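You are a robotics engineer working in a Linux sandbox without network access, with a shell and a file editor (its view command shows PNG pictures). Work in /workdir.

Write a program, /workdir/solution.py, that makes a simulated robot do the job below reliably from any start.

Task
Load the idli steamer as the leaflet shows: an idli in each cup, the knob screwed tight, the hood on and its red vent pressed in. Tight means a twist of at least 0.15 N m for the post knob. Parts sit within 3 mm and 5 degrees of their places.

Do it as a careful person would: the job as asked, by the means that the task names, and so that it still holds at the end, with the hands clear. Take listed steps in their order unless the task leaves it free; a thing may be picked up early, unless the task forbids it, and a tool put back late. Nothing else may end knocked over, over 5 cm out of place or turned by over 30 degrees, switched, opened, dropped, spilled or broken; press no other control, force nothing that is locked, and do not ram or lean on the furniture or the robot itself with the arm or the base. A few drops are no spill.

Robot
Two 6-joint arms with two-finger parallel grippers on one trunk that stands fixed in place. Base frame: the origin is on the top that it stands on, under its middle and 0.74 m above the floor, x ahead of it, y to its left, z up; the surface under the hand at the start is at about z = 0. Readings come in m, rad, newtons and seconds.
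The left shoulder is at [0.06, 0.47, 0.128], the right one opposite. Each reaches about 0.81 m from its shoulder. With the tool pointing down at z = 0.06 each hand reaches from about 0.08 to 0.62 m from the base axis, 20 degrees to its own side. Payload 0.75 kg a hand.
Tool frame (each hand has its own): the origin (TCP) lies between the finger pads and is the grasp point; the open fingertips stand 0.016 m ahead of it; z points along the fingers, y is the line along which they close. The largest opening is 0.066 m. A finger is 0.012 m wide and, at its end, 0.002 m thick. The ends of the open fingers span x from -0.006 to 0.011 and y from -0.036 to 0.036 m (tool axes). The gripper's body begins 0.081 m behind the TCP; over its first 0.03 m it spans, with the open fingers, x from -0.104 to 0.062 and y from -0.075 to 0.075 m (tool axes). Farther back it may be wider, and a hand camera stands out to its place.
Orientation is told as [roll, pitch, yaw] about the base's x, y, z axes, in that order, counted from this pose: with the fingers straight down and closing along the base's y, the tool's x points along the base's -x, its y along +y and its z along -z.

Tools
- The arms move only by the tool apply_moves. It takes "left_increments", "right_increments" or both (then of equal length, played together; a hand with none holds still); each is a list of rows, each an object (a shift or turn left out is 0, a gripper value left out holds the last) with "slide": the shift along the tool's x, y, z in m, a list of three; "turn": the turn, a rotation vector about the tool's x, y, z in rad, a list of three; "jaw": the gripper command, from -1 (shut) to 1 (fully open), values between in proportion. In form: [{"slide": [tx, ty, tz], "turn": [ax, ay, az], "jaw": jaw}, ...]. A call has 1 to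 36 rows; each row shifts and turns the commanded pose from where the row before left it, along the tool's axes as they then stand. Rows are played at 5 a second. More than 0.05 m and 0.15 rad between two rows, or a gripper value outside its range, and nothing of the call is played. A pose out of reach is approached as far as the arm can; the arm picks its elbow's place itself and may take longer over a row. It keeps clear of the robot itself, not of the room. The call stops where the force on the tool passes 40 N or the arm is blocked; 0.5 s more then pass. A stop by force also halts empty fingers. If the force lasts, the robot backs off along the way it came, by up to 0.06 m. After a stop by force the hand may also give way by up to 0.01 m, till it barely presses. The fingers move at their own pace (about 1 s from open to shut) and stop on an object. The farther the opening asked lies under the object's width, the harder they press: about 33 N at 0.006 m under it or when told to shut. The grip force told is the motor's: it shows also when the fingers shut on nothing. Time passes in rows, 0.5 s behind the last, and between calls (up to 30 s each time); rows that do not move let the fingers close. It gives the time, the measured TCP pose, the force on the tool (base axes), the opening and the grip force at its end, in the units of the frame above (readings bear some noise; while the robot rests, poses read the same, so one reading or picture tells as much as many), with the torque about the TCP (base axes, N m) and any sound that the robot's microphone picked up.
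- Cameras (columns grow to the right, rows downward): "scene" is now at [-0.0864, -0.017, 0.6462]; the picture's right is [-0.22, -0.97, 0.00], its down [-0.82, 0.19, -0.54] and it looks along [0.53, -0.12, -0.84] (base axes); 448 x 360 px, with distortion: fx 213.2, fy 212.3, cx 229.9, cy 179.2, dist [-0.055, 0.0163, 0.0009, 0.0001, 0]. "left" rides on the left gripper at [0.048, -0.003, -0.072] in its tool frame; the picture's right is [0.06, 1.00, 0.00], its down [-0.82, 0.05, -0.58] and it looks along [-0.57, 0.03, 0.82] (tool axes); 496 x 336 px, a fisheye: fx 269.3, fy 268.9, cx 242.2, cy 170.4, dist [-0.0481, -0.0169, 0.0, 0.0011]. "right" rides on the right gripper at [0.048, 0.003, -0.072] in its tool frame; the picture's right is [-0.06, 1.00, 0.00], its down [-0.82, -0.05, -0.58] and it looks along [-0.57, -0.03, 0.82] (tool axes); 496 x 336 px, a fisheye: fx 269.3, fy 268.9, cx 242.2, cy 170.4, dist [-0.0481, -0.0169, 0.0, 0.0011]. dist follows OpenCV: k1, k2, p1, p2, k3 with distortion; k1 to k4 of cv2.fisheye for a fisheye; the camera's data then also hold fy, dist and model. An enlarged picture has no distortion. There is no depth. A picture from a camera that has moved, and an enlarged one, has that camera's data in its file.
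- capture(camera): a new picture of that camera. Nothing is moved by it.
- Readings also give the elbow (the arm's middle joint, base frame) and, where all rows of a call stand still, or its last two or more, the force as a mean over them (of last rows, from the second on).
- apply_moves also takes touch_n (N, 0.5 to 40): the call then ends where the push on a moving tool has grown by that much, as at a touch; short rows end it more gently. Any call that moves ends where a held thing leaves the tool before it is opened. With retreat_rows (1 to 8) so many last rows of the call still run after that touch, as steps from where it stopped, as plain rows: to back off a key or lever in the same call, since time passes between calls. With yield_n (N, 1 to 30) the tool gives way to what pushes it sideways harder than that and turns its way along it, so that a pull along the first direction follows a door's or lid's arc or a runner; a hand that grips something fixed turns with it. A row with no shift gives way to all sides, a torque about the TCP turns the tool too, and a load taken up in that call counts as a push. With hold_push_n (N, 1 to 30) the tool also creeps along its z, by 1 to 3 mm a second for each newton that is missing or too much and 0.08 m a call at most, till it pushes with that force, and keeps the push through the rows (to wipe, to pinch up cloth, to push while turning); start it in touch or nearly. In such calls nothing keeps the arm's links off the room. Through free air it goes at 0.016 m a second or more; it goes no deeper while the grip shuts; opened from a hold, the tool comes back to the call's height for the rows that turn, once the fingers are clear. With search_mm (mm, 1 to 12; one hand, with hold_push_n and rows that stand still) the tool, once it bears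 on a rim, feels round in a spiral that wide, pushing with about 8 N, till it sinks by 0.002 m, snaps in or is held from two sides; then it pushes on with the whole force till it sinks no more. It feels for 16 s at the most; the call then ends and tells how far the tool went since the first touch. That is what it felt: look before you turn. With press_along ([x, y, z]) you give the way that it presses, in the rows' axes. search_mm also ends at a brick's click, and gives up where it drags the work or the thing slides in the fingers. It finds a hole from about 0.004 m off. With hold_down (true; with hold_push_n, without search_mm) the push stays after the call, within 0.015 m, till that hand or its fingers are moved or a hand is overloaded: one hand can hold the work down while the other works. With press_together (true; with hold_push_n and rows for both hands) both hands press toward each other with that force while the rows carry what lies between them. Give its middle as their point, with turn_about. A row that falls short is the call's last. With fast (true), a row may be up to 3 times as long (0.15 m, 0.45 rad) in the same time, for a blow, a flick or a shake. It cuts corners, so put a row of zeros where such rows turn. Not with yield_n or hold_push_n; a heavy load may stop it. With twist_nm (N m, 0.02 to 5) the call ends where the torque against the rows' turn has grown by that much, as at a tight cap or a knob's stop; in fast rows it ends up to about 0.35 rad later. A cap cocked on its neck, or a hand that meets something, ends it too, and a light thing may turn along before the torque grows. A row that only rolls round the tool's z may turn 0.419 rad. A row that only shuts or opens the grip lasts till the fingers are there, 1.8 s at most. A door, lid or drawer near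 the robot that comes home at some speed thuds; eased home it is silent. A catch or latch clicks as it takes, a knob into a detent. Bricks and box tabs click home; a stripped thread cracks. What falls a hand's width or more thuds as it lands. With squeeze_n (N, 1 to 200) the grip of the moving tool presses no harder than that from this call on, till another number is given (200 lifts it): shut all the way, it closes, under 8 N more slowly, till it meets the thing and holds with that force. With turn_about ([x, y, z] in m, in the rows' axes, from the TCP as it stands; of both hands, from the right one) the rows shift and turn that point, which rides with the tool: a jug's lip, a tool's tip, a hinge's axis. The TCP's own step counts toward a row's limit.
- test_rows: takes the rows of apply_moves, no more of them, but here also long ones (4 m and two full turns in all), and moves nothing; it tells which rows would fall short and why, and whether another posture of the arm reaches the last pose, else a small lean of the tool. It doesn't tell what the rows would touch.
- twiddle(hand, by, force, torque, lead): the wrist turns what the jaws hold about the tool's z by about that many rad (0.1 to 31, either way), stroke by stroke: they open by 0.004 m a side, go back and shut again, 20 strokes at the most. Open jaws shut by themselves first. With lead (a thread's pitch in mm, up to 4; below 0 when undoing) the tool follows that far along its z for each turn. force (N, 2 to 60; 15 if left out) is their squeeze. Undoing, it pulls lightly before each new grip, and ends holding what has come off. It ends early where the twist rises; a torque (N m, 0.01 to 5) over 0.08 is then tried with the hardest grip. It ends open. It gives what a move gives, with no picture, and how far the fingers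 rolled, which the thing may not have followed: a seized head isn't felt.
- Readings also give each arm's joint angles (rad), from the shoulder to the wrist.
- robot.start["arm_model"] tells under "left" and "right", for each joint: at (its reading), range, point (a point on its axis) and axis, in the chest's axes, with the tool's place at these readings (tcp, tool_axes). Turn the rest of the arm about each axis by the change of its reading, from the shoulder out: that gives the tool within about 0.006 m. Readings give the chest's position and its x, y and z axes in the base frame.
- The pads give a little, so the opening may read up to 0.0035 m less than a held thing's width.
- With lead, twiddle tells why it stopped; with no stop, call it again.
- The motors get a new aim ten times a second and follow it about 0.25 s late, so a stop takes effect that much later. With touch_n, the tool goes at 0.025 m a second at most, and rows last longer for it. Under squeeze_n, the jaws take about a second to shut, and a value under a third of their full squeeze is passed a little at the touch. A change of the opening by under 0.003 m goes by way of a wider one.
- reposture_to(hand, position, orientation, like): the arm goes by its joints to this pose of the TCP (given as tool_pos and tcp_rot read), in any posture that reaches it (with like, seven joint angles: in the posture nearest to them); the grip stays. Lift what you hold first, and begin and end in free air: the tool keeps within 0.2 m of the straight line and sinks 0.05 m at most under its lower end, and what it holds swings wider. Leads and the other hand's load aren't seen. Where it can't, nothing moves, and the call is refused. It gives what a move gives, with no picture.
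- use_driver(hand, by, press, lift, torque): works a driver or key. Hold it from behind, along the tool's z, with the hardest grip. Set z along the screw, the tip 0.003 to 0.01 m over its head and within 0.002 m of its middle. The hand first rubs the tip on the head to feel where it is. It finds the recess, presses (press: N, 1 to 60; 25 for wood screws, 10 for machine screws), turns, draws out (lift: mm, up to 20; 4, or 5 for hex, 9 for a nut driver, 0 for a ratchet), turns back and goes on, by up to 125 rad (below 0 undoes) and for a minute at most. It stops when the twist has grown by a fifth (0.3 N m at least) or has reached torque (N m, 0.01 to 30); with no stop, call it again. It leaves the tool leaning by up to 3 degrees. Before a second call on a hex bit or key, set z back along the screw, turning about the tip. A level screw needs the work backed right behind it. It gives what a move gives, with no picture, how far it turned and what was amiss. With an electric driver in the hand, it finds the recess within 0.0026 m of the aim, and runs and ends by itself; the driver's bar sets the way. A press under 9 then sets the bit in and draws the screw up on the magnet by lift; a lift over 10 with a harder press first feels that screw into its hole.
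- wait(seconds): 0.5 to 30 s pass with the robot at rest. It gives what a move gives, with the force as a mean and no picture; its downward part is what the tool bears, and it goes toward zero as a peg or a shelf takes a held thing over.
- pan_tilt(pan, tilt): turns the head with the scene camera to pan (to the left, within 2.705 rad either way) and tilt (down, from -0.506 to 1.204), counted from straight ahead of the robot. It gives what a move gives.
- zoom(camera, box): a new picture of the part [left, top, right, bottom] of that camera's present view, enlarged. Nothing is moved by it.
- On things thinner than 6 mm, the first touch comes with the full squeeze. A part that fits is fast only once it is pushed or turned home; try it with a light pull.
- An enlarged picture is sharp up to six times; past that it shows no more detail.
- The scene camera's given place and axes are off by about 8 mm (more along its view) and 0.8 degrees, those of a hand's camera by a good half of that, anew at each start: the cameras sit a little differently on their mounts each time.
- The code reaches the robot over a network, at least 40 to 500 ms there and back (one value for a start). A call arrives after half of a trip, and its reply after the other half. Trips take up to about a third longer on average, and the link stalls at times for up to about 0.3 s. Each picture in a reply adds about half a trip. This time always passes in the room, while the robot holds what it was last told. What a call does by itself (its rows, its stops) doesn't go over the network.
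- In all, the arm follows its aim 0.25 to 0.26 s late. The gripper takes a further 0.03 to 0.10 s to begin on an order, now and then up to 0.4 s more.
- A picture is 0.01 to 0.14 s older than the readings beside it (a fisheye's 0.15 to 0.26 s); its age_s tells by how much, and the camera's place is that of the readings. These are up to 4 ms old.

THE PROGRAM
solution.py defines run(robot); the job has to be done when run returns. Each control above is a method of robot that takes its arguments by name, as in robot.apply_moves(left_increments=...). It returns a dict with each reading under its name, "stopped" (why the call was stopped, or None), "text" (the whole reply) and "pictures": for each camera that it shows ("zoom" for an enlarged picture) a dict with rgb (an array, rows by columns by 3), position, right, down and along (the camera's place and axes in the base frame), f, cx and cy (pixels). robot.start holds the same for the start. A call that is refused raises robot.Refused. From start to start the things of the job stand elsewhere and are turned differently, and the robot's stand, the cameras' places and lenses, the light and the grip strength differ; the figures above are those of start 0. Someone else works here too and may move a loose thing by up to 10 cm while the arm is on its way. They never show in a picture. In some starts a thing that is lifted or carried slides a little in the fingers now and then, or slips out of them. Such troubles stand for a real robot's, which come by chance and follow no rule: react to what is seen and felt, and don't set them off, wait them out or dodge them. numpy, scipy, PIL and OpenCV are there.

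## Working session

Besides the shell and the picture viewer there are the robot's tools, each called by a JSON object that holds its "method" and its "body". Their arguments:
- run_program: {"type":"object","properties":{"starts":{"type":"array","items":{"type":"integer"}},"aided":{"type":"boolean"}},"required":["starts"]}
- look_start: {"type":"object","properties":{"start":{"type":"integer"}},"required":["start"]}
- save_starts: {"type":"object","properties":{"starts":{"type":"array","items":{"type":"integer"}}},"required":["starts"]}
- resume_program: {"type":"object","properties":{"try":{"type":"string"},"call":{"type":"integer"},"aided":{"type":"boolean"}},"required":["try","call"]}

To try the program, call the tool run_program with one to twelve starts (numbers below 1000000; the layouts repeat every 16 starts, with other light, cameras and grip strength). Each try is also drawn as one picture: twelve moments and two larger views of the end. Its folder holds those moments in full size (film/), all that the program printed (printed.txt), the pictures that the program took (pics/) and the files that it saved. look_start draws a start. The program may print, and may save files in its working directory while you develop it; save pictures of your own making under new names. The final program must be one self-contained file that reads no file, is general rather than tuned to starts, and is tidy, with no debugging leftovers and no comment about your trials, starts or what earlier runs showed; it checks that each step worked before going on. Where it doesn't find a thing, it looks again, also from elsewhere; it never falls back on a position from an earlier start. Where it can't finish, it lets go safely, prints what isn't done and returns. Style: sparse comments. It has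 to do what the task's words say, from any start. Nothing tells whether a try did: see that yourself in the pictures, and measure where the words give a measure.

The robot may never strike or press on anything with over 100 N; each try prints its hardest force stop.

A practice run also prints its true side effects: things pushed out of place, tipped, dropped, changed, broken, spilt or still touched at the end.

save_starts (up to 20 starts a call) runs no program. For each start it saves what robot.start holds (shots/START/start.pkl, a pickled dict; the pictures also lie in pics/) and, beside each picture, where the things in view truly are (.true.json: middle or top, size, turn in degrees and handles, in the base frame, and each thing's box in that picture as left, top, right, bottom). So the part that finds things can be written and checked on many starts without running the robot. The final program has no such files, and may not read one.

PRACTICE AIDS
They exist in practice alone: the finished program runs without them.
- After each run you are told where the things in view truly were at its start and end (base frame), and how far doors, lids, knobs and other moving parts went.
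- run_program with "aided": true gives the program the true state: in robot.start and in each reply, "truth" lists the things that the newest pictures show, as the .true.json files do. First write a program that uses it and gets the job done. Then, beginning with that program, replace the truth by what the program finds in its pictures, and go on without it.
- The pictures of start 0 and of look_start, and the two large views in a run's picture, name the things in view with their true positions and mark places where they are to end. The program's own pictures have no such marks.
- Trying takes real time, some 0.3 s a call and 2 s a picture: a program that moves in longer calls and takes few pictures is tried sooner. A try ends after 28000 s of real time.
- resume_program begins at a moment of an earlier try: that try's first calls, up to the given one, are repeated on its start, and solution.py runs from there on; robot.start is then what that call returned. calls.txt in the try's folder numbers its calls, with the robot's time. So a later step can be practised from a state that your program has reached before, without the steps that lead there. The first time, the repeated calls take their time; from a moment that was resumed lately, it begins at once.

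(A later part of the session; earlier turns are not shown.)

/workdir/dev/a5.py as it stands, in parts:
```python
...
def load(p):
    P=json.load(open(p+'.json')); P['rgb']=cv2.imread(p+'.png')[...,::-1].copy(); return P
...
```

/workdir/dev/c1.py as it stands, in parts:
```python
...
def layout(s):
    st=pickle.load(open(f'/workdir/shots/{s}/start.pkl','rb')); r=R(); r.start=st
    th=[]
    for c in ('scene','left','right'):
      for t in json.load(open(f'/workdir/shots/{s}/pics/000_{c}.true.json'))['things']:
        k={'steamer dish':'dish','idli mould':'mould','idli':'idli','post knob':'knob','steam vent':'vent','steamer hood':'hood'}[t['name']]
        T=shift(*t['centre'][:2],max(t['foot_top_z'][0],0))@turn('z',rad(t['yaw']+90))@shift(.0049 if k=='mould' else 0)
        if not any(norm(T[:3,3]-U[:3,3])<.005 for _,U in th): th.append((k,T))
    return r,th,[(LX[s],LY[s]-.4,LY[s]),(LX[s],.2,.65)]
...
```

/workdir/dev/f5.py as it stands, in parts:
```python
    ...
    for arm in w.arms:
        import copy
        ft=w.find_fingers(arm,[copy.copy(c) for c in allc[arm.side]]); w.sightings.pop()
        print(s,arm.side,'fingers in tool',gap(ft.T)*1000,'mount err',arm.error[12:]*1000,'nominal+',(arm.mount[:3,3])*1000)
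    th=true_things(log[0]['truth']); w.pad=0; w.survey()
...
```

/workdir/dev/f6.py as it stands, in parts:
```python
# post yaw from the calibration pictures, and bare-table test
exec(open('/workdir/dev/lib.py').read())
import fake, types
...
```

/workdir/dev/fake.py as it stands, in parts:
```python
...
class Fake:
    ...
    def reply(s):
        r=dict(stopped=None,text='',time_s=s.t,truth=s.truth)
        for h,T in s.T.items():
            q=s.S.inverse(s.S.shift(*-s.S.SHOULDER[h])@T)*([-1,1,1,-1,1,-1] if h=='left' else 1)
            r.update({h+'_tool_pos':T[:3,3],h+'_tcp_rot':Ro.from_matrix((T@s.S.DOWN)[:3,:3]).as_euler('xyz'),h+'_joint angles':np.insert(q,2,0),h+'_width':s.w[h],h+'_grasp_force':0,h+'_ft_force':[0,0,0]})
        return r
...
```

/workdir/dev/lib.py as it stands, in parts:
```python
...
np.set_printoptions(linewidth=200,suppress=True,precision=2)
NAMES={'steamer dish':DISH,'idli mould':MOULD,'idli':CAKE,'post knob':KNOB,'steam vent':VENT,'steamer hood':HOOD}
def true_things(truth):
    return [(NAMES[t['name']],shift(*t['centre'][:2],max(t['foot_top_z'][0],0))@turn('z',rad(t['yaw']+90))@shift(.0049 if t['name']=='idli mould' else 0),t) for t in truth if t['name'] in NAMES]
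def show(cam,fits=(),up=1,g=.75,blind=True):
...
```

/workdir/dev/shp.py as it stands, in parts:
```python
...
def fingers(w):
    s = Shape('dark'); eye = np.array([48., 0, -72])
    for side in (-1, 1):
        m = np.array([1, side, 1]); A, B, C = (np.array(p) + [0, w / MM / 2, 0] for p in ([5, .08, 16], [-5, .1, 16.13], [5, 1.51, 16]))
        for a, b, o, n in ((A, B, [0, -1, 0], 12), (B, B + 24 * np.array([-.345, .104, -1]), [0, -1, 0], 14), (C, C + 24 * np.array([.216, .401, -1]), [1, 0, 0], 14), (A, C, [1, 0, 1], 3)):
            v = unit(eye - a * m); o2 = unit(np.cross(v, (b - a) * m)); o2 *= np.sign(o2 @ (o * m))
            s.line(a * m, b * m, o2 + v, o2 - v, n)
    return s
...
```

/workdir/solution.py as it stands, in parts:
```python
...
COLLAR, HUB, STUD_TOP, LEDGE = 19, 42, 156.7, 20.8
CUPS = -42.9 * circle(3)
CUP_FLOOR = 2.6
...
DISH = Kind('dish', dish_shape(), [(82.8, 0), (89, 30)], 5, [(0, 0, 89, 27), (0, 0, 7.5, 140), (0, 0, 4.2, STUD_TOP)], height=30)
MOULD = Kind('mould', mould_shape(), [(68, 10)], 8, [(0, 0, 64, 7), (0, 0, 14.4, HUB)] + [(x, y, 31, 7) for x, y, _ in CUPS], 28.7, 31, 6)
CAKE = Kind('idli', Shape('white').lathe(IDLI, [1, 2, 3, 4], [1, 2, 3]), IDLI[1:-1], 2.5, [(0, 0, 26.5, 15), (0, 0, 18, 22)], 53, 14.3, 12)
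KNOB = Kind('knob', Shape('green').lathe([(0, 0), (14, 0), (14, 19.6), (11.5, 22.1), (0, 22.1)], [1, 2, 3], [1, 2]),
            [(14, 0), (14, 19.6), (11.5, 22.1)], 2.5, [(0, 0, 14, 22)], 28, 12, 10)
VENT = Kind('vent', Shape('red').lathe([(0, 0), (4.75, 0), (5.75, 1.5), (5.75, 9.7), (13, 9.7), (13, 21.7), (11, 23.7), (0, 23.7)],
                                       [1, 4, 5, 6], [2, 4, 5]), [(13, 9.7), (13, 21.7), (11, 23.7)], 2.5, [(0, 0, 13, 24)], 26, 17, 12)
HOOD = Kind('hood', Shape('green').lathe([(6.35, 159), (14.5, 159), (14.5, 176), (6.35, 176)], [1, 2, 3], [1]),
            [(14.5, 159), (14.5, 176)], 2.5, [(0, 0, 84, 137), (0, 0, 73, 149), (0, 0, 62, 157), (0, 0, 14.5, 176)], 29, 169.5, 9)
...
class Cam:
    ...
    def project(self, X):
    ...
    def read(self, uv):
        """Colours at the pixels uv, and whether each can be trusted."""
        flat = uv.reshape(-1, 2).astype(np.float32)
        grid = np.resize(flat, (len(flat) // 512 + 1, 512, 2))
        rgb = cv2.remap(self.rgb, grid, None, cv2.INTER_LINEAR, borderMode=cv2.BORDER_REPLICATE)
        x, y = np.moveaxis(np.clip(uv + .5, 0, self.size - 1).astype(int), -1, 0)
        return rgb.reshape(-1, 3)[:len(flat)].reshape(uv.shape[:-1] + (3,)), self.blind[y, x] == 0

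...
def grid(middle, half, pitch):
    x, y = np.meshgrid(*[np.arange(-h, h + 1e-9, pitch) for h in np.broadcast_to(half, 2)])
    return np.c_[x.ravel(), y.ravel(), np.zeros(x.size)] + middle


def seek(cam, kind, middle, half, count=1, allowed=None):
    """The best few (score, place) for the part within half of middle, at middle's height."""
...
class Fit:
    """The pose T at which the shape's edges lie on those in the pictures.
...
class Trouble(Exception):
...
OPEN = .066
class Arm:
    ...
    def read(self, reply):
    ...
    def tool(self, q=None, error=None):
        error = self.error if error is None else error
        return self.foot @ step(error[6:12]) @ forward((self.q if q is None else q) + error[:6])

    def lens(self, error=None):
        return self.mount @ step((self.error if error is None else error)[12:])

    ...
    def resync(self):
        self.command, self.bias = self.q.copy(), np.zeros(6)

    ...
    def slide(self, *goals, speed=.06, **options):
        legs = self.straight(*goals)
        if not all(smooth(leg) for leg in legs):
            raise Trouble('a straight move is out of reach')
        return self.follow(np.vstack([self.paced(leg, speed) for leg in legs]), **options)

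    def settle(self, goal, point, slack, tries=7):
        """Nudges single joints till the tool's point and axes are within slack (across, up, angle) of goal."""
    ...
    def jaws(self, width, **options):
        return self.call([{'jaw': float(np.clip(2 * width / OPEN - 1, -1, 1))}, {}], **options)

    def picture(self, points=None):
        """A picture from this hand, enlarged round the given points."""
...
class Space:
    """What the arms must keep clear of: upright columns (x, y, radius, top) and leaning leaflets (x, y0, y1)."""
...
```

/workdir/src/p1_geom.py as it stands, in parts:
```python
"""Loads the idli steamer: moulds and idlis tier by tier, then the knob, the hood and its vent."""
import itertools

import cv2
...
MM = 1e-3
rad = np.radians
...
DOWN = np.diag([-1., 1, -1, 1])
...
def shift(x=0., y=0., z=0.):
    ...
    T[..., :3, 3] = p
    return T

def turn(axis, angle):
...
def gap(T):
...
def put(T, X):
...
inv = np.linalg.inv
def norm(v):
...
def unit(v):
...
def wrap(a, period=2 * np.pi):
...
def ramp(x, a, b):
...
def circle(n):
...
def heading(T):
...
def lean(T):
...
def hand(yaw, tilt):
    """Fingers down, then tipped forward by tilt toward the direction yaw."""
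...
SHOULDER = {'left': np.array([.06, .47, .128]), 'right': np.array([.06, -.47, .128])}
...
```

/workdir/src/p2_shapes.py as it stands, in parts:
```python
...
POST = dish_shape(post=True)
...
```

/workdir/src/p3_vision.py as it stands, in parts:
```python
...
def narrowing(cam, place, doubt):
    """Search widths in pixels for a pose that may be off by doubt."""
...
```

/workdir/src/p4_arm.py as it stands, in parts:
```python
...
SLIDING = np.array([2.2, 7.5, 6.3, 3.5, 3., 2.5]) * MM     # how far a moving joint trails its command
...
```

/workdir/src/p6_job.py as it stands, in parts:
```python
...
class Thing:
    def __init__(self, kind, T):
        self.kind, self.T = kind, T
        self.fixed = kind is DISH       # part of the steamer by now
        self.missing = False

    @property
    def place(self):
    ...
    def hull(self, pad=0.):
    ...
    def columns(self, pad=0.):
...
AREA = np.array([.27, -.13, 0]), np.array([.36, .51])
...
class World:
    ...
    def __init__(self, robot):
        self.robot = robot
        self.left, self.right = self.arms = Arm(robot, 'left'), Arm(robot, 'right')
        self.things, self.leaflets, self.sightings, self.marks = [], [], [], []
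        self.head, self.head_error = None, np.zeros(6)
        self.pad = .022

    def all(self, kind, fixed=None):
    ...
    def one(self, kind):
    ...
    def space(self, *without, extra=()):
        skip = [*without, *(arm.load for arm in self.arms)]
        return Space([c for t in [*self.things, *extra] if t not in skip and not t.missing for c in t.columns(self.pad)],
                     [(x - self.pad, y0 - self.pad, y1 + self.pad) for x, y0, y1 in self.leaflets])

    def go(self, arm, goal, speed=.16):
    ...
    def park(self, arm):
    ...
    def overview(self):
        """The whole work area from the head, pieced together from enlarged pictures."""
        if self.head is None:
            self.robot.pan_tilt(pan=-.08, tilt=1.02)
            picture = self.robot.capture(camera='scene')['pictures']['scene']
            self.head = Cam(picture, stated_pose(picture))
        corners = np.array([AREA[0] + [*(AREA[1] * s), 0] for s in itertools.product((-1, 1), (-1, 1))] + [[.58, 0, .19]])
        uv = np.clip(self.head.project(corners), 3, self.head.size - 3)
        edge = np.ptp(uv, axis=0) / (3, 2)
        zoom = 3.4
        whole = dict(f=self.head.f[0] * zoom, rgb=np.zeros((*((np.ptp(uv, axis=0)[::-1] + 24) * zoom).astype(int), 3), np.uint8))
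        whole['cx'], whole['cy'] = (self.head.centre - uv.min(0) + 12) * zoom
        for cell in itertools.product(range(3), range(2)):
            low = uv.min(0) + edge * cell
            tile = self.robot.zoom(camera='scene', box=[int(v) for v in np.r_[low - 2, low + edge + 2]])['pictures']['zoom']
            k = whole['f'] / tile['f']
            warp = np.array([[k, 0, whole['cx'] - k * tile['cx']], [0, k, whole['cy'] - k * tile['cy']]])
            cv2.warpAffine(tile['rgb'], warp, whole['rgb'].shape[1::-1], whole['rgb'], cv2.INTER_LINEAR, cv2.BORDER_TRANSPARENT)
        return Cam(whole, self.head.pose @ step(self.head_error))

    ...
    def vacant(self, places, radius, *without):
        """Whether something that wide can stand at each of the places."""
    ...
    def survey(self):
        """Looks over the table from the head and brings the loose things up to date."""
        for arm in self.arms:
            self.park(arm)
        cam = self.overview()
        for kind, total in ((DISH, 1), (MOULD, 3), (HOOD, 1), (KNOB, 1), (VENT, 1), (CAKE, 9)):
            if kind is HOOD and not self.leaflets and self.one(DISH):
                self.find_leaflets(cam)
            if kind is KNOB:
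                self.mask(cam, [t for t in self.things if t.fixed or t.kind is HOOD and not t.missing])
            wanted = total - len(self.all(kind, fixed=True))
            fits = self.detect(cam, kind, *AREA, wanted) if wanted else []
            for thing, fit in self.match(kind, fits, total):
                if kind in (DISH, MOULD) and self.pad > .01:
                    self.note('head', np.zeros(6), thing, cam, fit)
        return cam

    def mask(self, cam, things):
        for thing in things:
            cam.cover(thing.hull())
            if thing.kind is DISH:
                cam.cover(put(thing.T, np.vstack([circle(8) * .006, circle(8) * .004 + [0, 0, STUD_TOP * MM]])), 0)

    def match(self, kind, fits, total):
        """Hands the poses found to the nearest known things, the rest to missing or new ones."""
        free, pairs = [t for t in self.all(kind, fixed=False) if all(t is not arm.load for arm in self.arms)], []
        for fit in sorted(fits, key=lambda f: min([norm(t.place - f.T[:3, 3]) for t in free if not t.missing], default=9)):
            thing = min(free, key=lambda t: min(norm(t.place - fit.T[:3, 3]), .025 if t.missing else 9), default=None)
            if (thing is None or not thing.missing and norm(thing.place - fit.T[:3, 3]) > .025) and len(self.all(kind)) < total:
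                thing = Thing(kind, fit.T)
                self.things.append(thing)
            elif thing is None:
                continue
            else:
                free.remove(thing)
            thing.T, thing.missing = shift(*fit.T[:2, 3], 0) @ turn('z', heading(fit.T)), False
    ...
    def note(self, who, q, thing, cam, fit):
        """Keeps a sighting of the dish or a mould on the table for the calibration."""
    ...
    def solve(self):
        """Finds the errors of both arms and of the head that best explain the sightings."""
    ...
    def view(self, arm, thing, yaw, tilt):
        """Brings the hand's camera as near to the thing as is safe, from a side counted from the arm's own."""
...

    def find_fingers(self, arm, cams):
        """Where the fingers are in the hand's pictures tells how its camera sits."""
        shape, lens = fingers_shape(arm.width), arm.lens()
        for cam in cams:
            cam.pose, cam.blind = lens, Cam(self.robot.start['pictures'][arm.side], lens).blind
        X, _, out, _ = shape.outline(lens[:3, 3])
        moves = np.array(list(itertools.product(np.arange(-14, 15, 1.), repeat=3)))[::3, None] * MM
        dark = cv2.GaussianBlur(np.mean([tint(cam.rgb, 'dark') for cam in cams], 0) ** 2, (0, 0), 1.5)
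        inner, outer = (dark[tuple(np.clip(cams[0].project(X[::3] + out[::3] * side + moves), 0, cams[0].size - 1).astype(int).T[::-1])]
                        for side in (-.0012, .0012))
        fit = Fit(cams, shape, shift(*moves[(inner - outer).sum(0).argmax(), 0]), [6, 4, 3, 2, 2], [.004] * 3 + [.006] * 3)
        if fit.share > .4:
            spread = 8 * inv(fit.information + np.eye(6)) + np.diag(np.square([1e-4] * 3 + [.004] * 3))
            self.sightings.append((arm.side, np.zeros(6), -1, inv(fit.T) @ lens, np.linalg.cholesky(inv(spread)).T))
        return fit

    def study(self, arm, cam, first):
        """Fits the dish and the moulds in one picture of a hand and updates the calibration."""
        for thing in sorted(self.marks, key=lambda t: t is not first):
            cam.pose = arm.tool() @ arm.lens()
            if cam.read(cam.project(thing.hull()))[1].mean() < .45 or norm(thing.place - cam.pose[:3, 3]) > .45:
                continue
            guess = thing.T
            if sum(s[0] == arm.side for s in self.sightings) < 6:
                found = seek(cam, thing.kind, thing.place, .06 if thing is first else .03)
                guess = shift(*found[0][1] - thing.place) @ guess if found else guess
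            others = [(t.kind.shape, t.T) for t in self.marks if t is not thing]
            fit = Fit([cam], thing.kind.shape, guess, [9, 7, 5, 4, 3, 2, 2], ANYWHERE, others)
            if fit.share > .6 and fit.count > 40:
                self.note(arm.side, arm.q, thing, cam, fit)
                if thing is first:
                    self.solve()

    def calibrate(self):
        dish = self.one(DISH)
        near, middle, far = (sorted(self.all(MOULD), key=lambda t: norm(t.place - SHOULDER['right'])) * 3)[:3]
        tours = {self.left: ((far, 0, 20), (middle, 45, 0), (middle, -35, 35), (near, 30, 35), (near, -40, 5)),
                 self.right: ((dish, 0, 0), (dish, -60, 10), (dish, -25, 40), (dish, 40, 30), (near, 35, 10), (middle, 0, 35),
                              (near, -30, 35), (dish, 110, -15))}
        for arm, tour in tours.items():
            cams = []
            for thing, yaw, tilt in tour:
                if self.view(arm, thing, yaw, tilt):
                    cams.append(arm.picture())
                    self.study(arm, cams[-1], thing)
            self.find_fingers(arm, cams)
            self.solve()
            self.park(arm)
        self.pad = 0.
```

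View /workdir/tmp/v.png

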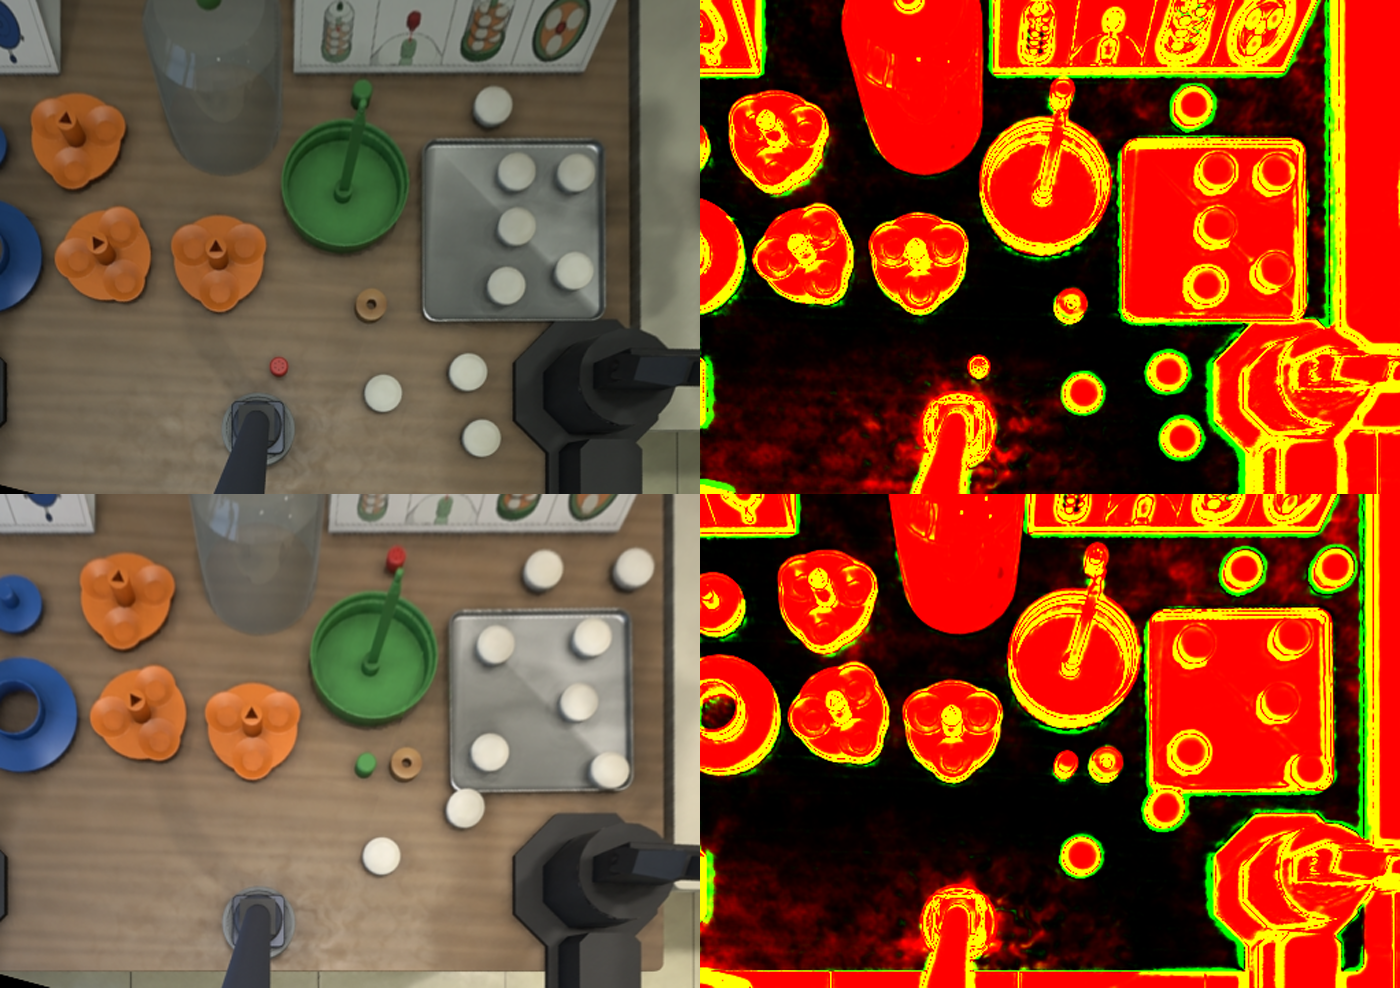

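```bash
cd /workdir && python3 - <<'EOF'
def sub(p,*pairs):
    s=open(p).read()
    for a,b in pairs:
        assert s.count(a)==1,(p,a,s.count(a))
        s=s.replace(a,b)
    open(p,'w').write(s)
sub('src/p6_job.py',
 ("""        self.head, self.head_error = None, np.zeros(6)
""","""        self.head, self.head_error = None, np.zeros(6)
        self.clutter, self.bare = [], np.zeros((0, 3))
"""),
 ("""        return Space([c for t in [*self.things, *extra] if t not in skip and not t.missing for c in t.columns(self.pad)],
""","""        return Space([c for t in [*self.things, *extra] if t not in skip and not t.missing for c in t.columns(self.pad)] + self.clutter,
"""),
 ("""        cam = self.overview()
        for kind""","""        cam, self.clutter = self.overview(), []
        for kind"""),
 ("""                    self.note('head', np.zeros(6), thing, cam, fit)
        return cam
""","""                    self.note('head', np.zeros(6), thing, cam, fit)
        self.map_table(cam)

    def map_table(self, cam):
        \"\"\"Finds how much bare table lies round each place, and the small things that are no parts.\"\"\"
        pitch = .003
        places = grid(*AREA, pitch)
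        places = places.reshape(-1, len(np.unique(places[:, 0])), 3)
        light = np.log(cam.read(cam.project(places))[0] + 4)
        hue, shade = np.diff(light), light.mean(-1)
        odd = norm(cv2.blur(hue - np.median(hue[norm(places - [.2, 0, 0]) < .2], 0), (3, 3))) > .1
        odd |= np.abs(shade - cv2.GaussianBlur(shade, (0, 0), 2)) > .13
        odd = cv2.morphologyEx(odd.astype(np.uint8), cv2.MORPH_OPEN, np.ones((2, 2)))
        room = cv2.distanceTransform(1 - odd, cv2.DIST_L2, 5) * pitch
        self.bare = np.dstack([places[..., :2], room])[::7, ::7].reshape(-1, 3)
        count, blobs = cv2.connectedComponents(odd)
        for X in (places[blobs == i] for i in range(1, count)):
            middle, radius = X.mean(0), norm(X - X.mean(0)).max()
            if len(X) > 40 and radius < .04 and self.vacant(middle[None], 0)[0]:
                self.clutter.append((*middle[:2], radius, .022))
"""),
 ("""            if fit.share > .6 and fit.count > 40:
                self.note(arm.side, arm.q, thing, cam, fit)
                if thing is first:
                    self.solve()
""","""            if fit.share > .6 and fit.count > 40:
                self.note(arm.side, arm.q, thing, cam, fit)
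                if thing is first:
                    self.solve()

    def find_post(self, cams):
        \"\"\"How the three-sided post is turned.\"\"\"
        dish = self.one(DISH)
        centred = shift(*dish.place)
        for cam in cams:
            cam.pose = inv(Fit([cam], DISH.shape, centred, [7, 5, 4, 3, 2, 2], (.01, .01, .01, .02, .02, .001)).T) @ cam.pose
        fits = [Fit(cams, POST, turn('z', yaw), [3, 2, 2], [1e-4] * 3 + [.001, .001, .3]) for yaw in rad(np.arange(0, 120, 10))]
        best = max(fits, key=lambda fit: fit.share)
        dish.T = centred @ turn('z', wrap(heading(best.T), 2 * np.pi / 3))
"""))
s=open('src/p6_job.py').read()
s=s[:s.index("    def calibrate(self):")]+'''    def tour(self, arm, views):
        shots = []
        for thing, yaw, tilt in views:
            if self.view(arm, thing, yaw, tilt):
                cam = arm.picture()
                shots.append((thing, arm.q, cam))
                self.study(arm, cam, thing)
        self.find_fingers(arm, [copy.copy(cam) for _, _, cam in shots])
        self.solve()
        self.park(arm)
        return shots

    def calibrate(self):
        """Both hands look at the dish and the moulds from several sides."""
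        self.things, self.sightings, self.marks, self.pad = [], [], [], .022
        self.survey()
        if len(self.marks) < 4:
            raise Trouble('the dish and the three moulds were not all found')
        dish = self.one(DISH)
        near, middle, far = sorted(self.all(MOULD), key=lambda t: norm(t.place - SHOULDER['right']))
        self.tour(self.left, ((far, 0, 20), (middle, 45, 0), (middle, -35, 35), (near, 30, 35), (near, -40, 5)))
        shots = self.tour(self.right, ((dish, 0, 0), (dish, -60, 10), (dish, -25, 40), (dish, 40, 30), (near, 35, 10),
                                       (middle, 0, 35), (near, -30, 35), (dish, 110, -15)))
        known, self.pad = [t.T for t in self.marks], 0.
        self.survey()
        if any(norm(t.place - T[:3, 3]) > .012 for t, T in zip(self.marks, known)):
            raise Trouble('something was moved while the cameras were checked')
        for thing, T in zip(self.marks, known):
            thing.T = T
        for _, q, cam in shots:
            cam.pose = self.right.tool(q) @ self.right.lens()
        self.find_post([cam for thing, _, cam in shots if thing is dish])
'''
open('src/p6_job.py','w').write(s)
sub('src/p1_geom.py',("import itertools\n","import copy\nimport itertools\n"))
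EOF
cat > src/p7_work.py <<'EOF'


# ------------------------------------------------------- taking and putting

YAWS = rad(np.arange(0, 360, 7.5))
THIRDS = rad([0, 120, 240])
SQUEEZE = {CAKE: 10, MOULD: 200, KNOB: 20, VENT: 200, HOOD: 200}
HOVER = {CAKE: .05, MOULD: .085, KNOB: .05, VENT: .05, HOOD: .06}
SPIRAL = np.vstack([np.zeros(3), .002 * circle(6), .004 * circle(10)])


def up(height, T):
    return shift(0, 0, height) @ T


def back(T, way):
    return T @ shift(0, 0, -way)


def opening(kind, spare):
    return min(kind.width + spare, OPEN)


def grasps(kind, tilts):
    """Tool poses in the part's own frame, by tilt and yaw."""
    return back(shift(*kind.middle) @ hand(YAWS, rad(tilts)[:, None]), kind.depth)


def passes(G, way, rise):
    """The poses that a hand goes through at G: drawn back along the fingers, there, and lifted."""
    return np.stack([back(G, way), back(G, way / 2), G, up(rise / 2, G), up(rise, G)], -3)


class Hands(World):

    def screens(self, thing):
        """What may hide the thing from a hand's camera."""
        return [(t.kind.shape, t.T) for t in self.things if t is not thing and not t.missing and norm(t.place - thing.place) < .2]

    def look(self, arm, thing, doubt=.025):
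        """Measures the pose of a loose thing from where the hand is."""
        kind, guess = thing.kind, thing.T
        cam = arm.picture(thing.hull(doubt))
        if doubt > .01:
            found = seek(cam, kind, thing.place, doubt)
            if not found:
                return False
            guess = shift(*found[0][1] - thing.place) @ guess
        tip, spin = .07 if kind is CAKE else .004, .1 if kind is MOULD else .001
        fit = Fit([cam], kind.shape, guess, narrowing(cam, guess[:3, 3], .006 if kind is MOULD else .004),
                  (.008, .008, .003, tip, tip, spin), self.screens(thing), shift(*kind.middle))
        if fit.share > .55:
            thing.T = fit.T
        return fit.share > .55

    def pick_cost(self, arm, thing, tilts, extra=()):
        kind = thing.kind
        cost = self.space(thing, extra=extra).cost(arm, passes(thing.T @ grasps(kind, tilts), HOVER[kind], .03), opening(kind, .013))
        for yaw in thing.failed:
            cost += 3 * ramp(np.abs(wrap(YAWS + heading(thing.T) - yaw, np.pi)), .9, 0)
        return cost

    def put_cost(self, arm, thing, target, tilts, rise):
        """By tilt and grasp yaw, for the best of the turns that the part may be given at target."""
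        kind = thing.kind
        cost = self.space(thing).cost(arm, passes(target @ grasps(kind, tilts), .03, rise), opening(kind, .008))
        if kind is MOULD and target[2, 3] > .01:
            return np.tile(cost.reshape(len(tilts), 3, -1).min(1), 3)
        return cost.min(1, keepdims=True)

    def choose(self, arm, thing, tilts, later):
        """The best grasp, given what each would cost later on."""
        cost = self.pick_cost(arm, thing, tilts) + later
        if not np.isfinite(cost).any():
            raise Trouble('no room to grasp the ' + thing.kind.name)
        return grasps(thing.kind, tilts)[np.unravel_index(cost.argmin(), cost.shape)]

    def take(self, arm, thing, tilts, later):
        kind = thing.kind
        for _ in range(3):
            grasp, before = self.choose(arm, thing, tilts, later), thing.place
            self.go(arm, back(thing.T @ grasp, HOVER[kind]))
            if not self.look(arm, thing):
                thing.missing = True
                raise Trouble('the %s is not where it was' % kind.name)
            if norm(thing.place - before) < .01:
                break
        goal = thing.T @ grasp
        thing.failed.append(heading(goal @ DOWN))
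        arm.jaws(opening(kind, .013))
        arm.slide(back(goal, .012))
        arm.slide(goal, speed=.04, free=False)
        if not arm.settle(goal, [0, 0, kind.depth], (.001, .001, .025)) and norm((arm.tool() - goal)[:3, 3]) > .003:
            arm.slide(back(goal, .04), free=False)
            raise Trouble('the fingers did not get round the ' + kind.name)
        arm.jaws(0, squeeze_n=SQUEEZE[kind])
        arm.load, arm.grip = thing, inv(arm.tool()) @ thing.T
        arm.grip[1, 3] -= put(arm.grip, kind.middle)[1]
        self.check_grip(arm)
        arm.slide(up(.025, arm.tool()))
        self.look_at_load(arm)
        thing.failed, thing.fixed = [], False

    def check_grip(self, arm):
        thing = arm.load
        thing.T = arm.tool() @ arm.grip
        if abs(arm.width + .001 - thing.kind.width) > .005:
            arm.load, thing.missing, thing.fixed = None, True, False
            raise Trouble('the %s is not in the fingers' % thing.kind.name)

    def look_at_load(self, arm):
        """Measures how the load lies in the fingers."""
        self.check_grip(arm)
        thing, kind = arm.load, arm.load.kind
        cam = arm.picture(thing.hull(.012))
        pivot = inv(arm.grip) @ shift(0, 0, kind.depth)
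        prior = (.004, .0007, .004, .015, .04 if kind is CAKE else .1, .015)
        fits = [Fit([cam], kind.shape, thing.T, narrowing(cam, thing.place, doubt), prior, pivot=pivot) for doubt in (.002, .006)]
        fit = max(fits, key=lambda f: f.share)
        if fit.share > .45:
            thing.T, arm.grip = fit.T, inv(arm.tool()) @ fit.T
        return fit.share > .45

    def bring(self, arm, target, rise, turns=YAWS):
        """Carries the load to rise above target; returns the best of the turns about target's axis."""
        poses = target @ turn('z', turns)
        cost = self.space().cost(arm, passes(poses @ inv(arm.grip), .03, rise), opening(arm.load.kind, .008))
        if not np.isfinite(cost).any():
            raise Trouble('no room to put the %s down' % arm.load.kind.name)
        self.go(arm, up(rise, poses[cost.argmin()] @ inv(arm.grip)))
        self.look_at_load(arm)
        return turn('z', turns[cost.argmin()])

    def aim(self, arm, T, slack):
        """Moves the load to T, closely."""
        arm.slide(T @ inv(arm.grip), speed=.05)
        arm.settle(T @ inv(arm.grip), arm.grip[:3, 3], slack)
        self.check_grip(arm)

    def lower(self, arm, T, speed=.04):
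        """Moves the load toward T, in touch with something; returns how far it stays above."""
        arm.slide(T @ inv(arm.grip), speed=speed, free=False)
        self.check_grip(arm)
        return arm.load.place[2] - T[2, 3]

    def release(self, arm, way=.03):
        thing, arm.load = arm.load, None
        arm.jaws(opening(thing.kind, .008))
        arm.slide(back(arm.tool(), way))

    def set_down(self, arm, spot):
        thing = arm.load
        spot = spot @ self.bring(arm, spot, .03)
        self.lower(arm, up(-.002, spot))
        self.release(arm)
        thing.T = shift(*thing.place[:2]) @ turn('z', heading(thing.T))

    def spots(self, thing, near):
        """Free places on the table, the nearest to near first."""
        radius = thing.kind.columns[0, 2] + .028
        places = self.bare[self.bare[:, 2] > radius] * [1, 1, 0]
        places = places[self.vacant(places, radius, thing)]
        return shift(*places[np.argsort(norm(places - near))].T)

    def relay(self, thing, tilts, extra=()):
        """Moves a thing to where the right hand can grasp it with one of the tilts."""
        anyhow = np.arange(-30, 61, 10)
        arms = [arm for arm in self.arms[::-1] if self.pick_cost(arm, thing, anyhow).min() < 12]
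        for arm in arms:
            for spot in self.spots(thing, [.25, -.08, 0])[:120:3]:
                stand_in = Thing(thing.kind, spot)
                if self.pick_cost(self.right, stand_in, tilts, extra).min() < 1.5:
                    later = self.put_cost(arm, thing, spot, anyhow, .03)
                    if later.min() < 1.5 and (self.pick_cost(arm, thing, anyhow) + later).min() < 14:
                        self.park(self.left if arm is self.right else self.right)
                        self.take(arm, thing, anyhow, later)
                        self.set_down(arm, spot)
                        self.park(self.left)
                        return
        raise Trouble('the %s cannot be brought within reach' % thing.kind.name)
EOF
cat > src/p8_steps.py <<'EOF'


# ------------------------------------------------------------------ the job

class Job(Hands):

    def __init__(self, robot):
        super().__init__(robot)
        self.tiers = []

    def find(self, kind):
        """The loose things of a kind."""
        if not any(not t.missing for t in self.all(kind, fixed=False)):
            self.survey()
        found = [t for t in self.all(kind, fixed=False) if not t.missing]
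        if not found:
            raise Trouble('no %s was found' % kind.name)
        return found

    def resight(self, arm, part):
        """Measures where the steamer stands by one of its parts."""
        cam = arm.picture(None if part.kind is DISH else part.hull(.012))
        others = self.screens(part)
        fit = Fit([cam], POST if part.kind is DISH else part.kind.shape, part.T, narrowing(cam, part.place, .007),
                  (.006, .006, .003, .008, .008, .05 if part.kind is MOULD else .002), others, shift(*part.kind.middle))
        if fit.share < .55:
            return False
        moved = shift(*put(fit.T, part.kind.middle) - put(part.T, part.kind.middle))
        for thing in self.things:
            if thing.fixed:
                thing.T = moved @ thing.T
        part.T = part.T @ turn('z', heading(inv(part.T) @ fit.T))
        return True

    def inspect(self, yaw=-25, tilt=25):
        dish = self.one(DISH)
        if not (self.view(self.right, dish, yaw, tilt) and self.resight(self.right, dish)):
            raise Trouble('the dish is not where it was')

    def thread(self, arm, seat, top, depth, slack):
        """Lowers the load by depth into or over what it meets at the height top above seat."""
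        for offset in SPIRAL:
            there = shift(*offset) @ seat
            self.aim(arm, up(top + .0025, there), slack)
            if self.lower(arm, up(top - depth, there), speed=.02) < depth / 2:
                return there
            self.lower(arm, up(top + .006, there))
            self.look_at_load(arm)
        raise Trouble('the %s does not go on' % arm.load.kind.name)

    def stack_mould(self):
        arm, dish, tilts = self.right, self.one(DISH), np.arange(35, 56, 5)
        height = (COLLAR + HUB * len(self.tiers)) * MM
        top = STUD_TOP * MM - height
        later = self.put_cost(arm, self.find(MOULD)[0], up(height, dish.T), tilts, top + .015)
        costs = [(self.pick_cost(arm, t, tilts) + later).min() + 5 * norm(t.place - dish.place) for t in self.find(MOULD)]
        mould = self.find(MOULD)[np.argmin(costs)]
        if min(costs) > 10:
            self.relay(mould, tilts)
        self.inspect()
        self.take(arm, mould, tilts, later)
        seat = up(height, dish.T)
        seat = seat @ self.bring(arm, seat, top + .015, THIRDS)
        seat = self.thread(arm, seat, top, .012, (.0006, .001, .012))
        if self.lower(arm, up(-.002, seat)) > .004:
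            self.lower(arm, up(-.012, seat))
        self.release(arm, .06)
        mould.T, mould.fixed = seat, True
        self.tiers.append(mould)
        self.resight(arm, mould)

    def cups(self):
        return [self.tiers[-1].T @ shift(*(cup + [0, 0, CUP_FLOOR]) * MM) for cup in CUPS]

    def full_stack(self):
        """Stand-ins for the steamer when it is loaded."""
        top = up((COLLAR + 2 * HUB) * MM, self.one(DISH).T)
        return [Thing(MOULD, top)] + [Thing(CAKE, top @ shift(*(cup + [0, 0, CUP_FLOOR]) * MM)) for cup in CUPS]

    def fill_cup(self):
        arm, mould, tilts = self.right, self.tiers[-1], np.arange(-25, 26, 5)
        loose = self.find(CAKE)
        empty = [i for i, cup in enumerate(self.cups()) if all(norm(t.place - cup[:3, 3]) > .02 for t in self.all(CAKE, fixed=True))]
        index, later = max(((i, self.put_cost(arm, loose[0], self.cups()[i], tilts, .035)) for i in empty), key=lambda o: o[1].min())
        # Those that the growing stack will hem in go first.
        costs = [(self.pick_cost(arm, t, tilts) + later).min() - min(self.pick_cost(arm, t, tilts[::2], self.full_stack()).min(), 8)
                 for t in loose]
        idli = loose[np.argmin(costs)]
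        if not np.isfinite(min(costs)):
            self.relay(idli, tilts[[later.argmin()]])
        self.take(arm, idli, tilts, later)
        outward = unit(self.cups()[index][:3, 3] - mould.place) * [1, 1, 0]
        turned = self.bring(arm, shift(*.006 * outward) @ self.cups()[index], .035)
        self.resight(arm, mould)
        seat = self.cups()[index] @ turned
        arm.slide(up(.008, shift(*.004 * outward) @ seat) @ inv(arm.grip))
        self.aim(arm, up(.002, shift(*.0005 * outward) @ seat), (.0008, .001, .04))
        self.release(arm, .04)
        idli.T, idli.fixed = seat, True
        self.look(arm, idli, .008)

    def make_room(self):
        """The knob and the vent are moved now if the loaded steamer would be in the way of taking them."""
        for kind, tilts in ((KNOB, np.zeros(1)), (VENT, np.arange(0, 31, 10))):
            thing = self.find(kind)[0]
            extra = self.full_stack() + ([Thing(HOOD, up(LEDGE * MM, self.one(DISH).T))] if kind is VENT else [])
            if self.pick_cost(self.right, thing, tilts, extra).min() > 4:
                self.relay(thing, tilts, extra)

    def screw_knob(self):
        arm, knob, tilts = self.right, self.find(KNOB)[0], np.zeros(1)
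        dish = self.one(DISH)
        later = self.put_cost(arm, knob, up(STUD_TOP * MM, dish.T), tilts, .035)
        if not (self.pick_cost(arm, knob, tilts) + later).min() < 12:
            self.relay(knob, tilts)
        self.take(arm, knob, tilts, later)
        turned = self.bring(arm, up(STUD_TOP * MM, dish.T), .035)
        self.resight(arm, self.tiers[-1])
        seat = up(STUD_TOP * MM, dish.T) @ turned
        self.aim(arm, up(.003, seat), (.0005, .001, .012))
        self.lower(arm, up(-.006, seat), speed=.015)
        for _ in range(3):
            arm.read(self.robot.twiddle(hand=arm.side, by=20, force=15, torque=.25, lead=2.4))
            arm.resync()
            if arm.reply['stopped']:
                break
        self.release(arm, .04)
        knob.T, knob.fixed = up((COLLAR + 3 * HUB) * MM, dish.T), True
        self.look(arm, knob, .008)

    def put_hood(self):
        arm, hood, dish, tilts = self.right, self.find(HOOD)[0], self.one(DISH), np.arange(40, 61, 5)
        rise = .165
        later = self.put_cost(arm, hood, up(LEDGE * MM, dish.T), tilts, rise)
        self.inspect()
        self.take(arm, hood, tilts, later)
        seat = up(LEDGE * MM, dish.T)
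        seat = seat @ self.bring(arm, seat, rise)
        self.aim(arm, up(.03, seat), (.001, .002, .01))
        self.look_at_load(arm)
        seat = self.thread(arm, seat, .009, .012, (.0006, .001, .01))
        self.release(arm, .06)
        hood.T, hood.fixed = seat, True
        self.resight(arm, hood)

    def press_vent(self):
        arm, vent, hood, tilts = self.right, self.find(VENT)[0], self.one(HOOD), np.arange(0, 31, 10)
        later = self.put_cost(arm, vent, up(.176, hood.T), tilts, .03)
        if not (self.pick_cost(arm, vent, tilts) + later).min() < 12:
            self.relay(vent, tilts)
        self.take(arm, vent, tilts, later)
        turned = self.bring(arm, up(.176, hood.T), .03)
        self.resight(arm, hood)
        seat = self.thread(arm, up(.1663, hood.T) @ turned, .0097, .008, (.0005, .001, .015))
        for push in (.005, .015, .03):
            self.lower(arm, up(-push, seat), speed=.02)
        self.lower(arm, seat)
        self.release(arm, .04)
        vent.T, vent.fixed = seat, True
        self.look(arm, vent, .008)

    def recover(self):
        for arm in self.arms:
            if arm.load:
                self.check_grip(arm)
                self.set_down(arm, self.spots(arm.load, [.25, -.08, 0])[0])
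            arm.jaws(OPEN)
        if self.marks:
            self.survey()

    def attempt(self, action):
        for left in range(4, -1, -1):
            try:
                return action()
            except Trouble as trouble:
                print('%s; %s' % (trouble, 'trying again' if left else 'giving up'))
                self.recover()
                if not left:
                    raise

    def steps(self):
        tier = [self.stack_mould] + [self.fill_cup] * 3
        return [self.calibrate, self.make_room] + tier * 3 + [self.screw_knob, self.put_hood, self.press_vent]


def run(robot):
    job = Job(robot)
    for action in job.steps():
        job.attempt(action)
    job.park(job.right)
EOF
python3 - <<'EOF'
p='/workdir/src/p6_job.py'; s=open(p).read()
s=s.replace("""        self.missing = False

    @property""","""        self.missing, self.failed = False, []

    @property""")
open(p,'w').write(s)
EOF
cat > src/dbg.py <<'EOF'


# ==== dev instrumentation (not in the final file)
import time, traceback, functools, os
LOG=open('dbg.txt','w'); ST=dict(t=0,depth=0,n=0,truth=[],job=None,t0=time.time())
np.set_printoptions(linewidth=220,suppress=True,precision=1)
def log(*a): print('%6.1f'%ST['t'],' '*ST['depth'],*a,file=LOG,flush=True)
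def show(cam,fits=(),g=.75):
    im=(255*(np.clip(cam.rgb[...,::-1],0,255)/255.)**g).astype(np.uint8)
    for f in fits:
        for c,X,n,goal,w,rim in f.marks:
            if c is not cam: continue
            uv=cam.project(put(f.T,X))
            for u,r,k in zip(uv,((uv-goal)*n).sum(1),w):
                cv2.circle(im,tuple(int(x) for x in u*8),9,(255,0,255) if k==0 else (255,255,0) if abs(r)<1.5 else (0,0,255),-1,cv2.LINE_AA,3)
    return im
_fit=Fit.__init__
def fit_init(self,cams,shape,T,*a,**k):
    _fit(self,cams,shape,T,*a,**k)
    import sys
    who=sys._getframe(1).f_code.co_name
    if who in ('detect','study','find_post','find_fingers') or ST.get('quiet'): return
    ST['n']+=1; name='f%03d_%s'%(ST['n'],who.strip('<>'))
    os.makedirs('fits',exist_ok=True); cv2.imwrite('fits/%s.jpg'%name,show(cams[0],[self]))
    d=gap(inv(T)@self.T)
    log(name,shape.colour,'share %.2f n %d'%(self.share,self.count),'at',self.T[:3,3]*1000,'moved',(self.T-T)[:3,3]*1000,'lean %.1f turned %.1f'%(np.degrees(lean(self.T)),np.degrees(d[5])))
Fit.__init__=fit_init
def name_of(a):
    return a.kind.name+str((a.place*1000).round()) if isinstance(a,Thing) else a.side if isinstance(a,Arm) else str((a[:3,3]*1000).round(1)) if getattr(a,'shape',0)==(4,4) else ''
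def traced(cls,name,after=None):
    f=getattr(cls,name)
    @functools.wraps(f)
    def g(self,*a,**k):
        if after is None: log('>',name,*[name_of(x) for x in a])
        ST['depth']+=1
        try: r=f(self,*a,**k)
        except Trouble as e:
            if not getattr(e,'seen',0): log('!! TROUBLE',e); e.seen=1
            raise
        finally: ST['depth']-=1
        if after: log(name,after(self,r,*a,**k))
        return r
    setattr(cls,name,g)
def force(arm): return 'F %s w %.1f'%(np.array(arm.reply[arm.side+'_ft_force']),arm.width*1000)
def off(arm,T): return 'off %s %s'%((arm.tool()@arm.grip-T)[:3,3]*1000,np.degrees(gap(arm.tool()@arm.grip@inv(T))[3:]))
def pose(T): return 'at %s yaw %.0f tilt %.0f'%(T[:3,3]*1000,np.degrees(np.arctan2(-T[0,1],T[1,1])),np.degrees(np.arctan2(-T[2,0],-T[2,2])))
for n in [n for c in (Job,Hands) for n in vars(c) if n in 'stack_mould fill_cup make_room screw_knob put_hood press_vent recover take relay set_down inspect thread bring release'.split()]+['calibrate','survey']: traced(Job,n)
traced(Job,'aim',lambda s,r,arm,T,*a,**k: off(arm,T)+' '+force(arm))
traced(Job,'lower',lambda s,r,arm,T,*a,**k: 'to %.1f '%(T[2,3]*1000)+off(arm,T)+' '+force(arm))
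traced(Job,'go',lambda s,r,arm,T,*a,**k: arm.side+' '+pose(T)+' off %s'%((arm.tool()-T)[:3,3]*1000))
traced(Job,'look_at_load',lambda s,r,arm,*a,**k: '%s middle in tool %s rot %s '%(r,put(arm.grip,arm.load.kind.middle)*1000,np.degrees(np.arctan2(arm.grip[:2,2],-arm.grip[2,2])))+force(arm))
class Spy:
    def __init__(s,r): s.r=r; s.start=r.start; s.Refused=r.Refused
    def __getattr__(s,name):
        f=getattr(s.r,name)
        def g(**k):
            r=f(**k); ST['t']=r.get('time_s',ST['t'])
            if r.get('truth'): ST['truth']=r['truth']
            extra=[l for l in r['text'].split('\n') if not l.startswith(('left_','right_','time_s','chest','head pan'))] if name not in('capture','zoom','pan_tilt') else []
            extra=[l for l in extra if not l.startswith('Played')]
            if name=='twiddle' or r.get('stopped') or any('ound' in l or 'click' in l for l in extra): log('  ##',name,r.get('stopped'),'|'.join(extra)[:500])
            return r
        return g
_run=run
def run(robot):
    try: DEV(Spy(robot))
    except Exception: log(traceback.format_exc()); print('EXC',traceback.format_exc()[-300:])
    log('end; real %.0f s'%(time.time()-ST['t0']))
DEV=_run
EOF
cat > build.sh <<'EOF'
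#!/bin/bash
# ./build.sh final | ./build.sh [dev/extra.py]
cd /workdir
if [ "$1" = final ]; then cat src/p[1-9]*.py > solution.py; else cat src/p[1-9]*.py src/dbg.py $1 > solution.py; fi
python3 -m py_compile solution.py && wc solution.py
EOF
chmod +x build.sh; ./build.sh; which pyflakes; python3 -c "import pyflakes" 
```

```text
 1482  9249 73610 solution.pywhich: no pyflakes in (/usr/local/sbin:/usr/local/bin:/usr/sbin:/usr/bin:/sbin:/bin)
Traceback (most recent call last):
  File "<string>", line 1, in <module>
    import pyflakes
ModuleNotFoundError: No module named 'pyflakes'
```

```bash
cd /workdir && cat > dev/dry.py <<'EOF'
"""Dry run of the plan on saved layouts: perception stubbed by the truth."""
import sys,os,pickle,json,glob,types,time
sys.path[:0]=['/workdir','/workdir/dev']; os.makedirs('/workdir/tmp/dry'+sys.argv[1],exist_ok=True); os.chdir('/workdir/tmp/dry'+sys.argv[1])
exec(''.join(open(f).read() for f in sorted(glob.glob('/workdir/src/p[1-9]*.py'))+['/workdir/src/dbg.py']))
import fake
S=types.SimpleNamespace(**globals())
NAMES={'steamer dish':DISH,'idli mould':MOULD,'idli':CAKE,'post knob':KNOB,'steam vent':VENT,'steamer hood':HOOD}
LX=[.565,.545,.545,.515,.59,.59,.535,.555,.565,.525,.585,.515,.52,.59,.555,.52]
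LY=[-.2,-.14,-.06,-.04,-.07,-.11,-.06,-.07,-.1,-.05,-.11,-.05,-.04,-.1,-.07,-.06]
def dry(s):
    f=fake.Fake(s,S); job=Job(f); f.calls=0; worst=[9,None]
    def calibrate():
        for c in ('scene','left','right'):
            for t in json.load(open(f'/workdir/shots/{s}/pics/000_{c}.true.json'))['things']:
                k=NAMES[t['name']]; T=shift(*t['centre'][:2],max(t['foot_top_z'][0],0))@turn('z',rad(t['yaw']+90))@shift(.0049 if k is MOULD else 0)
                if not any(norm(T[:3,3]-U.place)<.005 for U in job.things): job.things.append(Thing(k,T))
        job.leaflets=[(LX[s],LY[s]-.4,LY[s]),(LX[s],.27,.8)]; job.pad=0; job.marks=[1]
        P=grid([.25,-.03,0],(.2,.27),.021); job.bare=np.c_[P[:,:2],P[:,0]*0+.2]
        for a in job.arms: f.T[a.side]=PARK[a.side].copy()
        for a in job.arms: a.read(f.reply()); a.resync()
    job.calibrate=calibrate
    def survey():
        for a in job.arms: job.park(a)
        for t in job.things: t.missing=False
    job.survey=survey
    job.look=lambda *a,**k: True; job.resight=lambda *a,**k: True
    job.look_at_load=lambda arm: job.check_grip(arm) or True
    for name in ('locate_hood','check_cups','verify'): setattr(job,name,lambda *a,**k: True)
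    move=f.apply_moves
    def apply_moves(**k):
        f.calls+=1; r=move(**k); ST['t']=f.t
        for a in job.arms:
            if f.w[a.side]<.001:
                near=min(job.things,key=lambda t:norm(put(t.T,t.kind.middle)-put(f.T[a.side],[0,0,t.kind.depth]))); f.w[a.side]=near.kind.width-.001
        return f.reply()
    f.apply_moves=apply_moves
    def twiddle(**k): f.w['right']=.036; return dict(f.reply(),stopped='twist')
    f.twiddle=twiddle; t0=time.time(); out='ok'
    try:
        for action in job.steps(): action()
        job.park(job.right)
    except Trouble as e: out='%s: %s'%(action.__name__,e)
    print(s,out,'robot %.0f s, %d calls, cpu %.0f s'%(f.t,f.calls,time.time()-t0),flush=True)
SLIDING*=0
for s in map(int,sys.argv[2:]): log('=====',s); dry(s)
EOF
export OMP_NUM_THREADS=1 OPENBLAS_NUM_THREADS=1; (timeout 550 python3 dev/dry.py a 0 1 2 3 4 5 6 7 > tmp/a.txt 2>&1 &  timeout 550 python3 dev/dry.py b 8 9 10 11 12 13 14 15 > tmp/b.txt 2>&1; wait); tail -12 tmp/a.txt tmp/b.txt 2>/dev/null || (tail -n 12 tmp/a.txt; tail -n 12 tmp/b.txt)
```

```text
0 stack_mould: no clear way for the right arm robot 211 s, 99 calls, cpu 96 s
1 ok robot 408 s, 192 calls, cpu 136 s
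2 ok robot 415 s, 194 calls, cpu 145 s
3 ok robot 445 s, 204 calls, cpu 96 s
8 ok robot 410 s, 192 calls, cpu 129 s
9 ok robot 438 s, 203 calls, cpu 140 s
10 ok robot 406 s, 190 calls, cpu 125 s
11 ok robot 410 s, 192 calls, cpu 100 s
```

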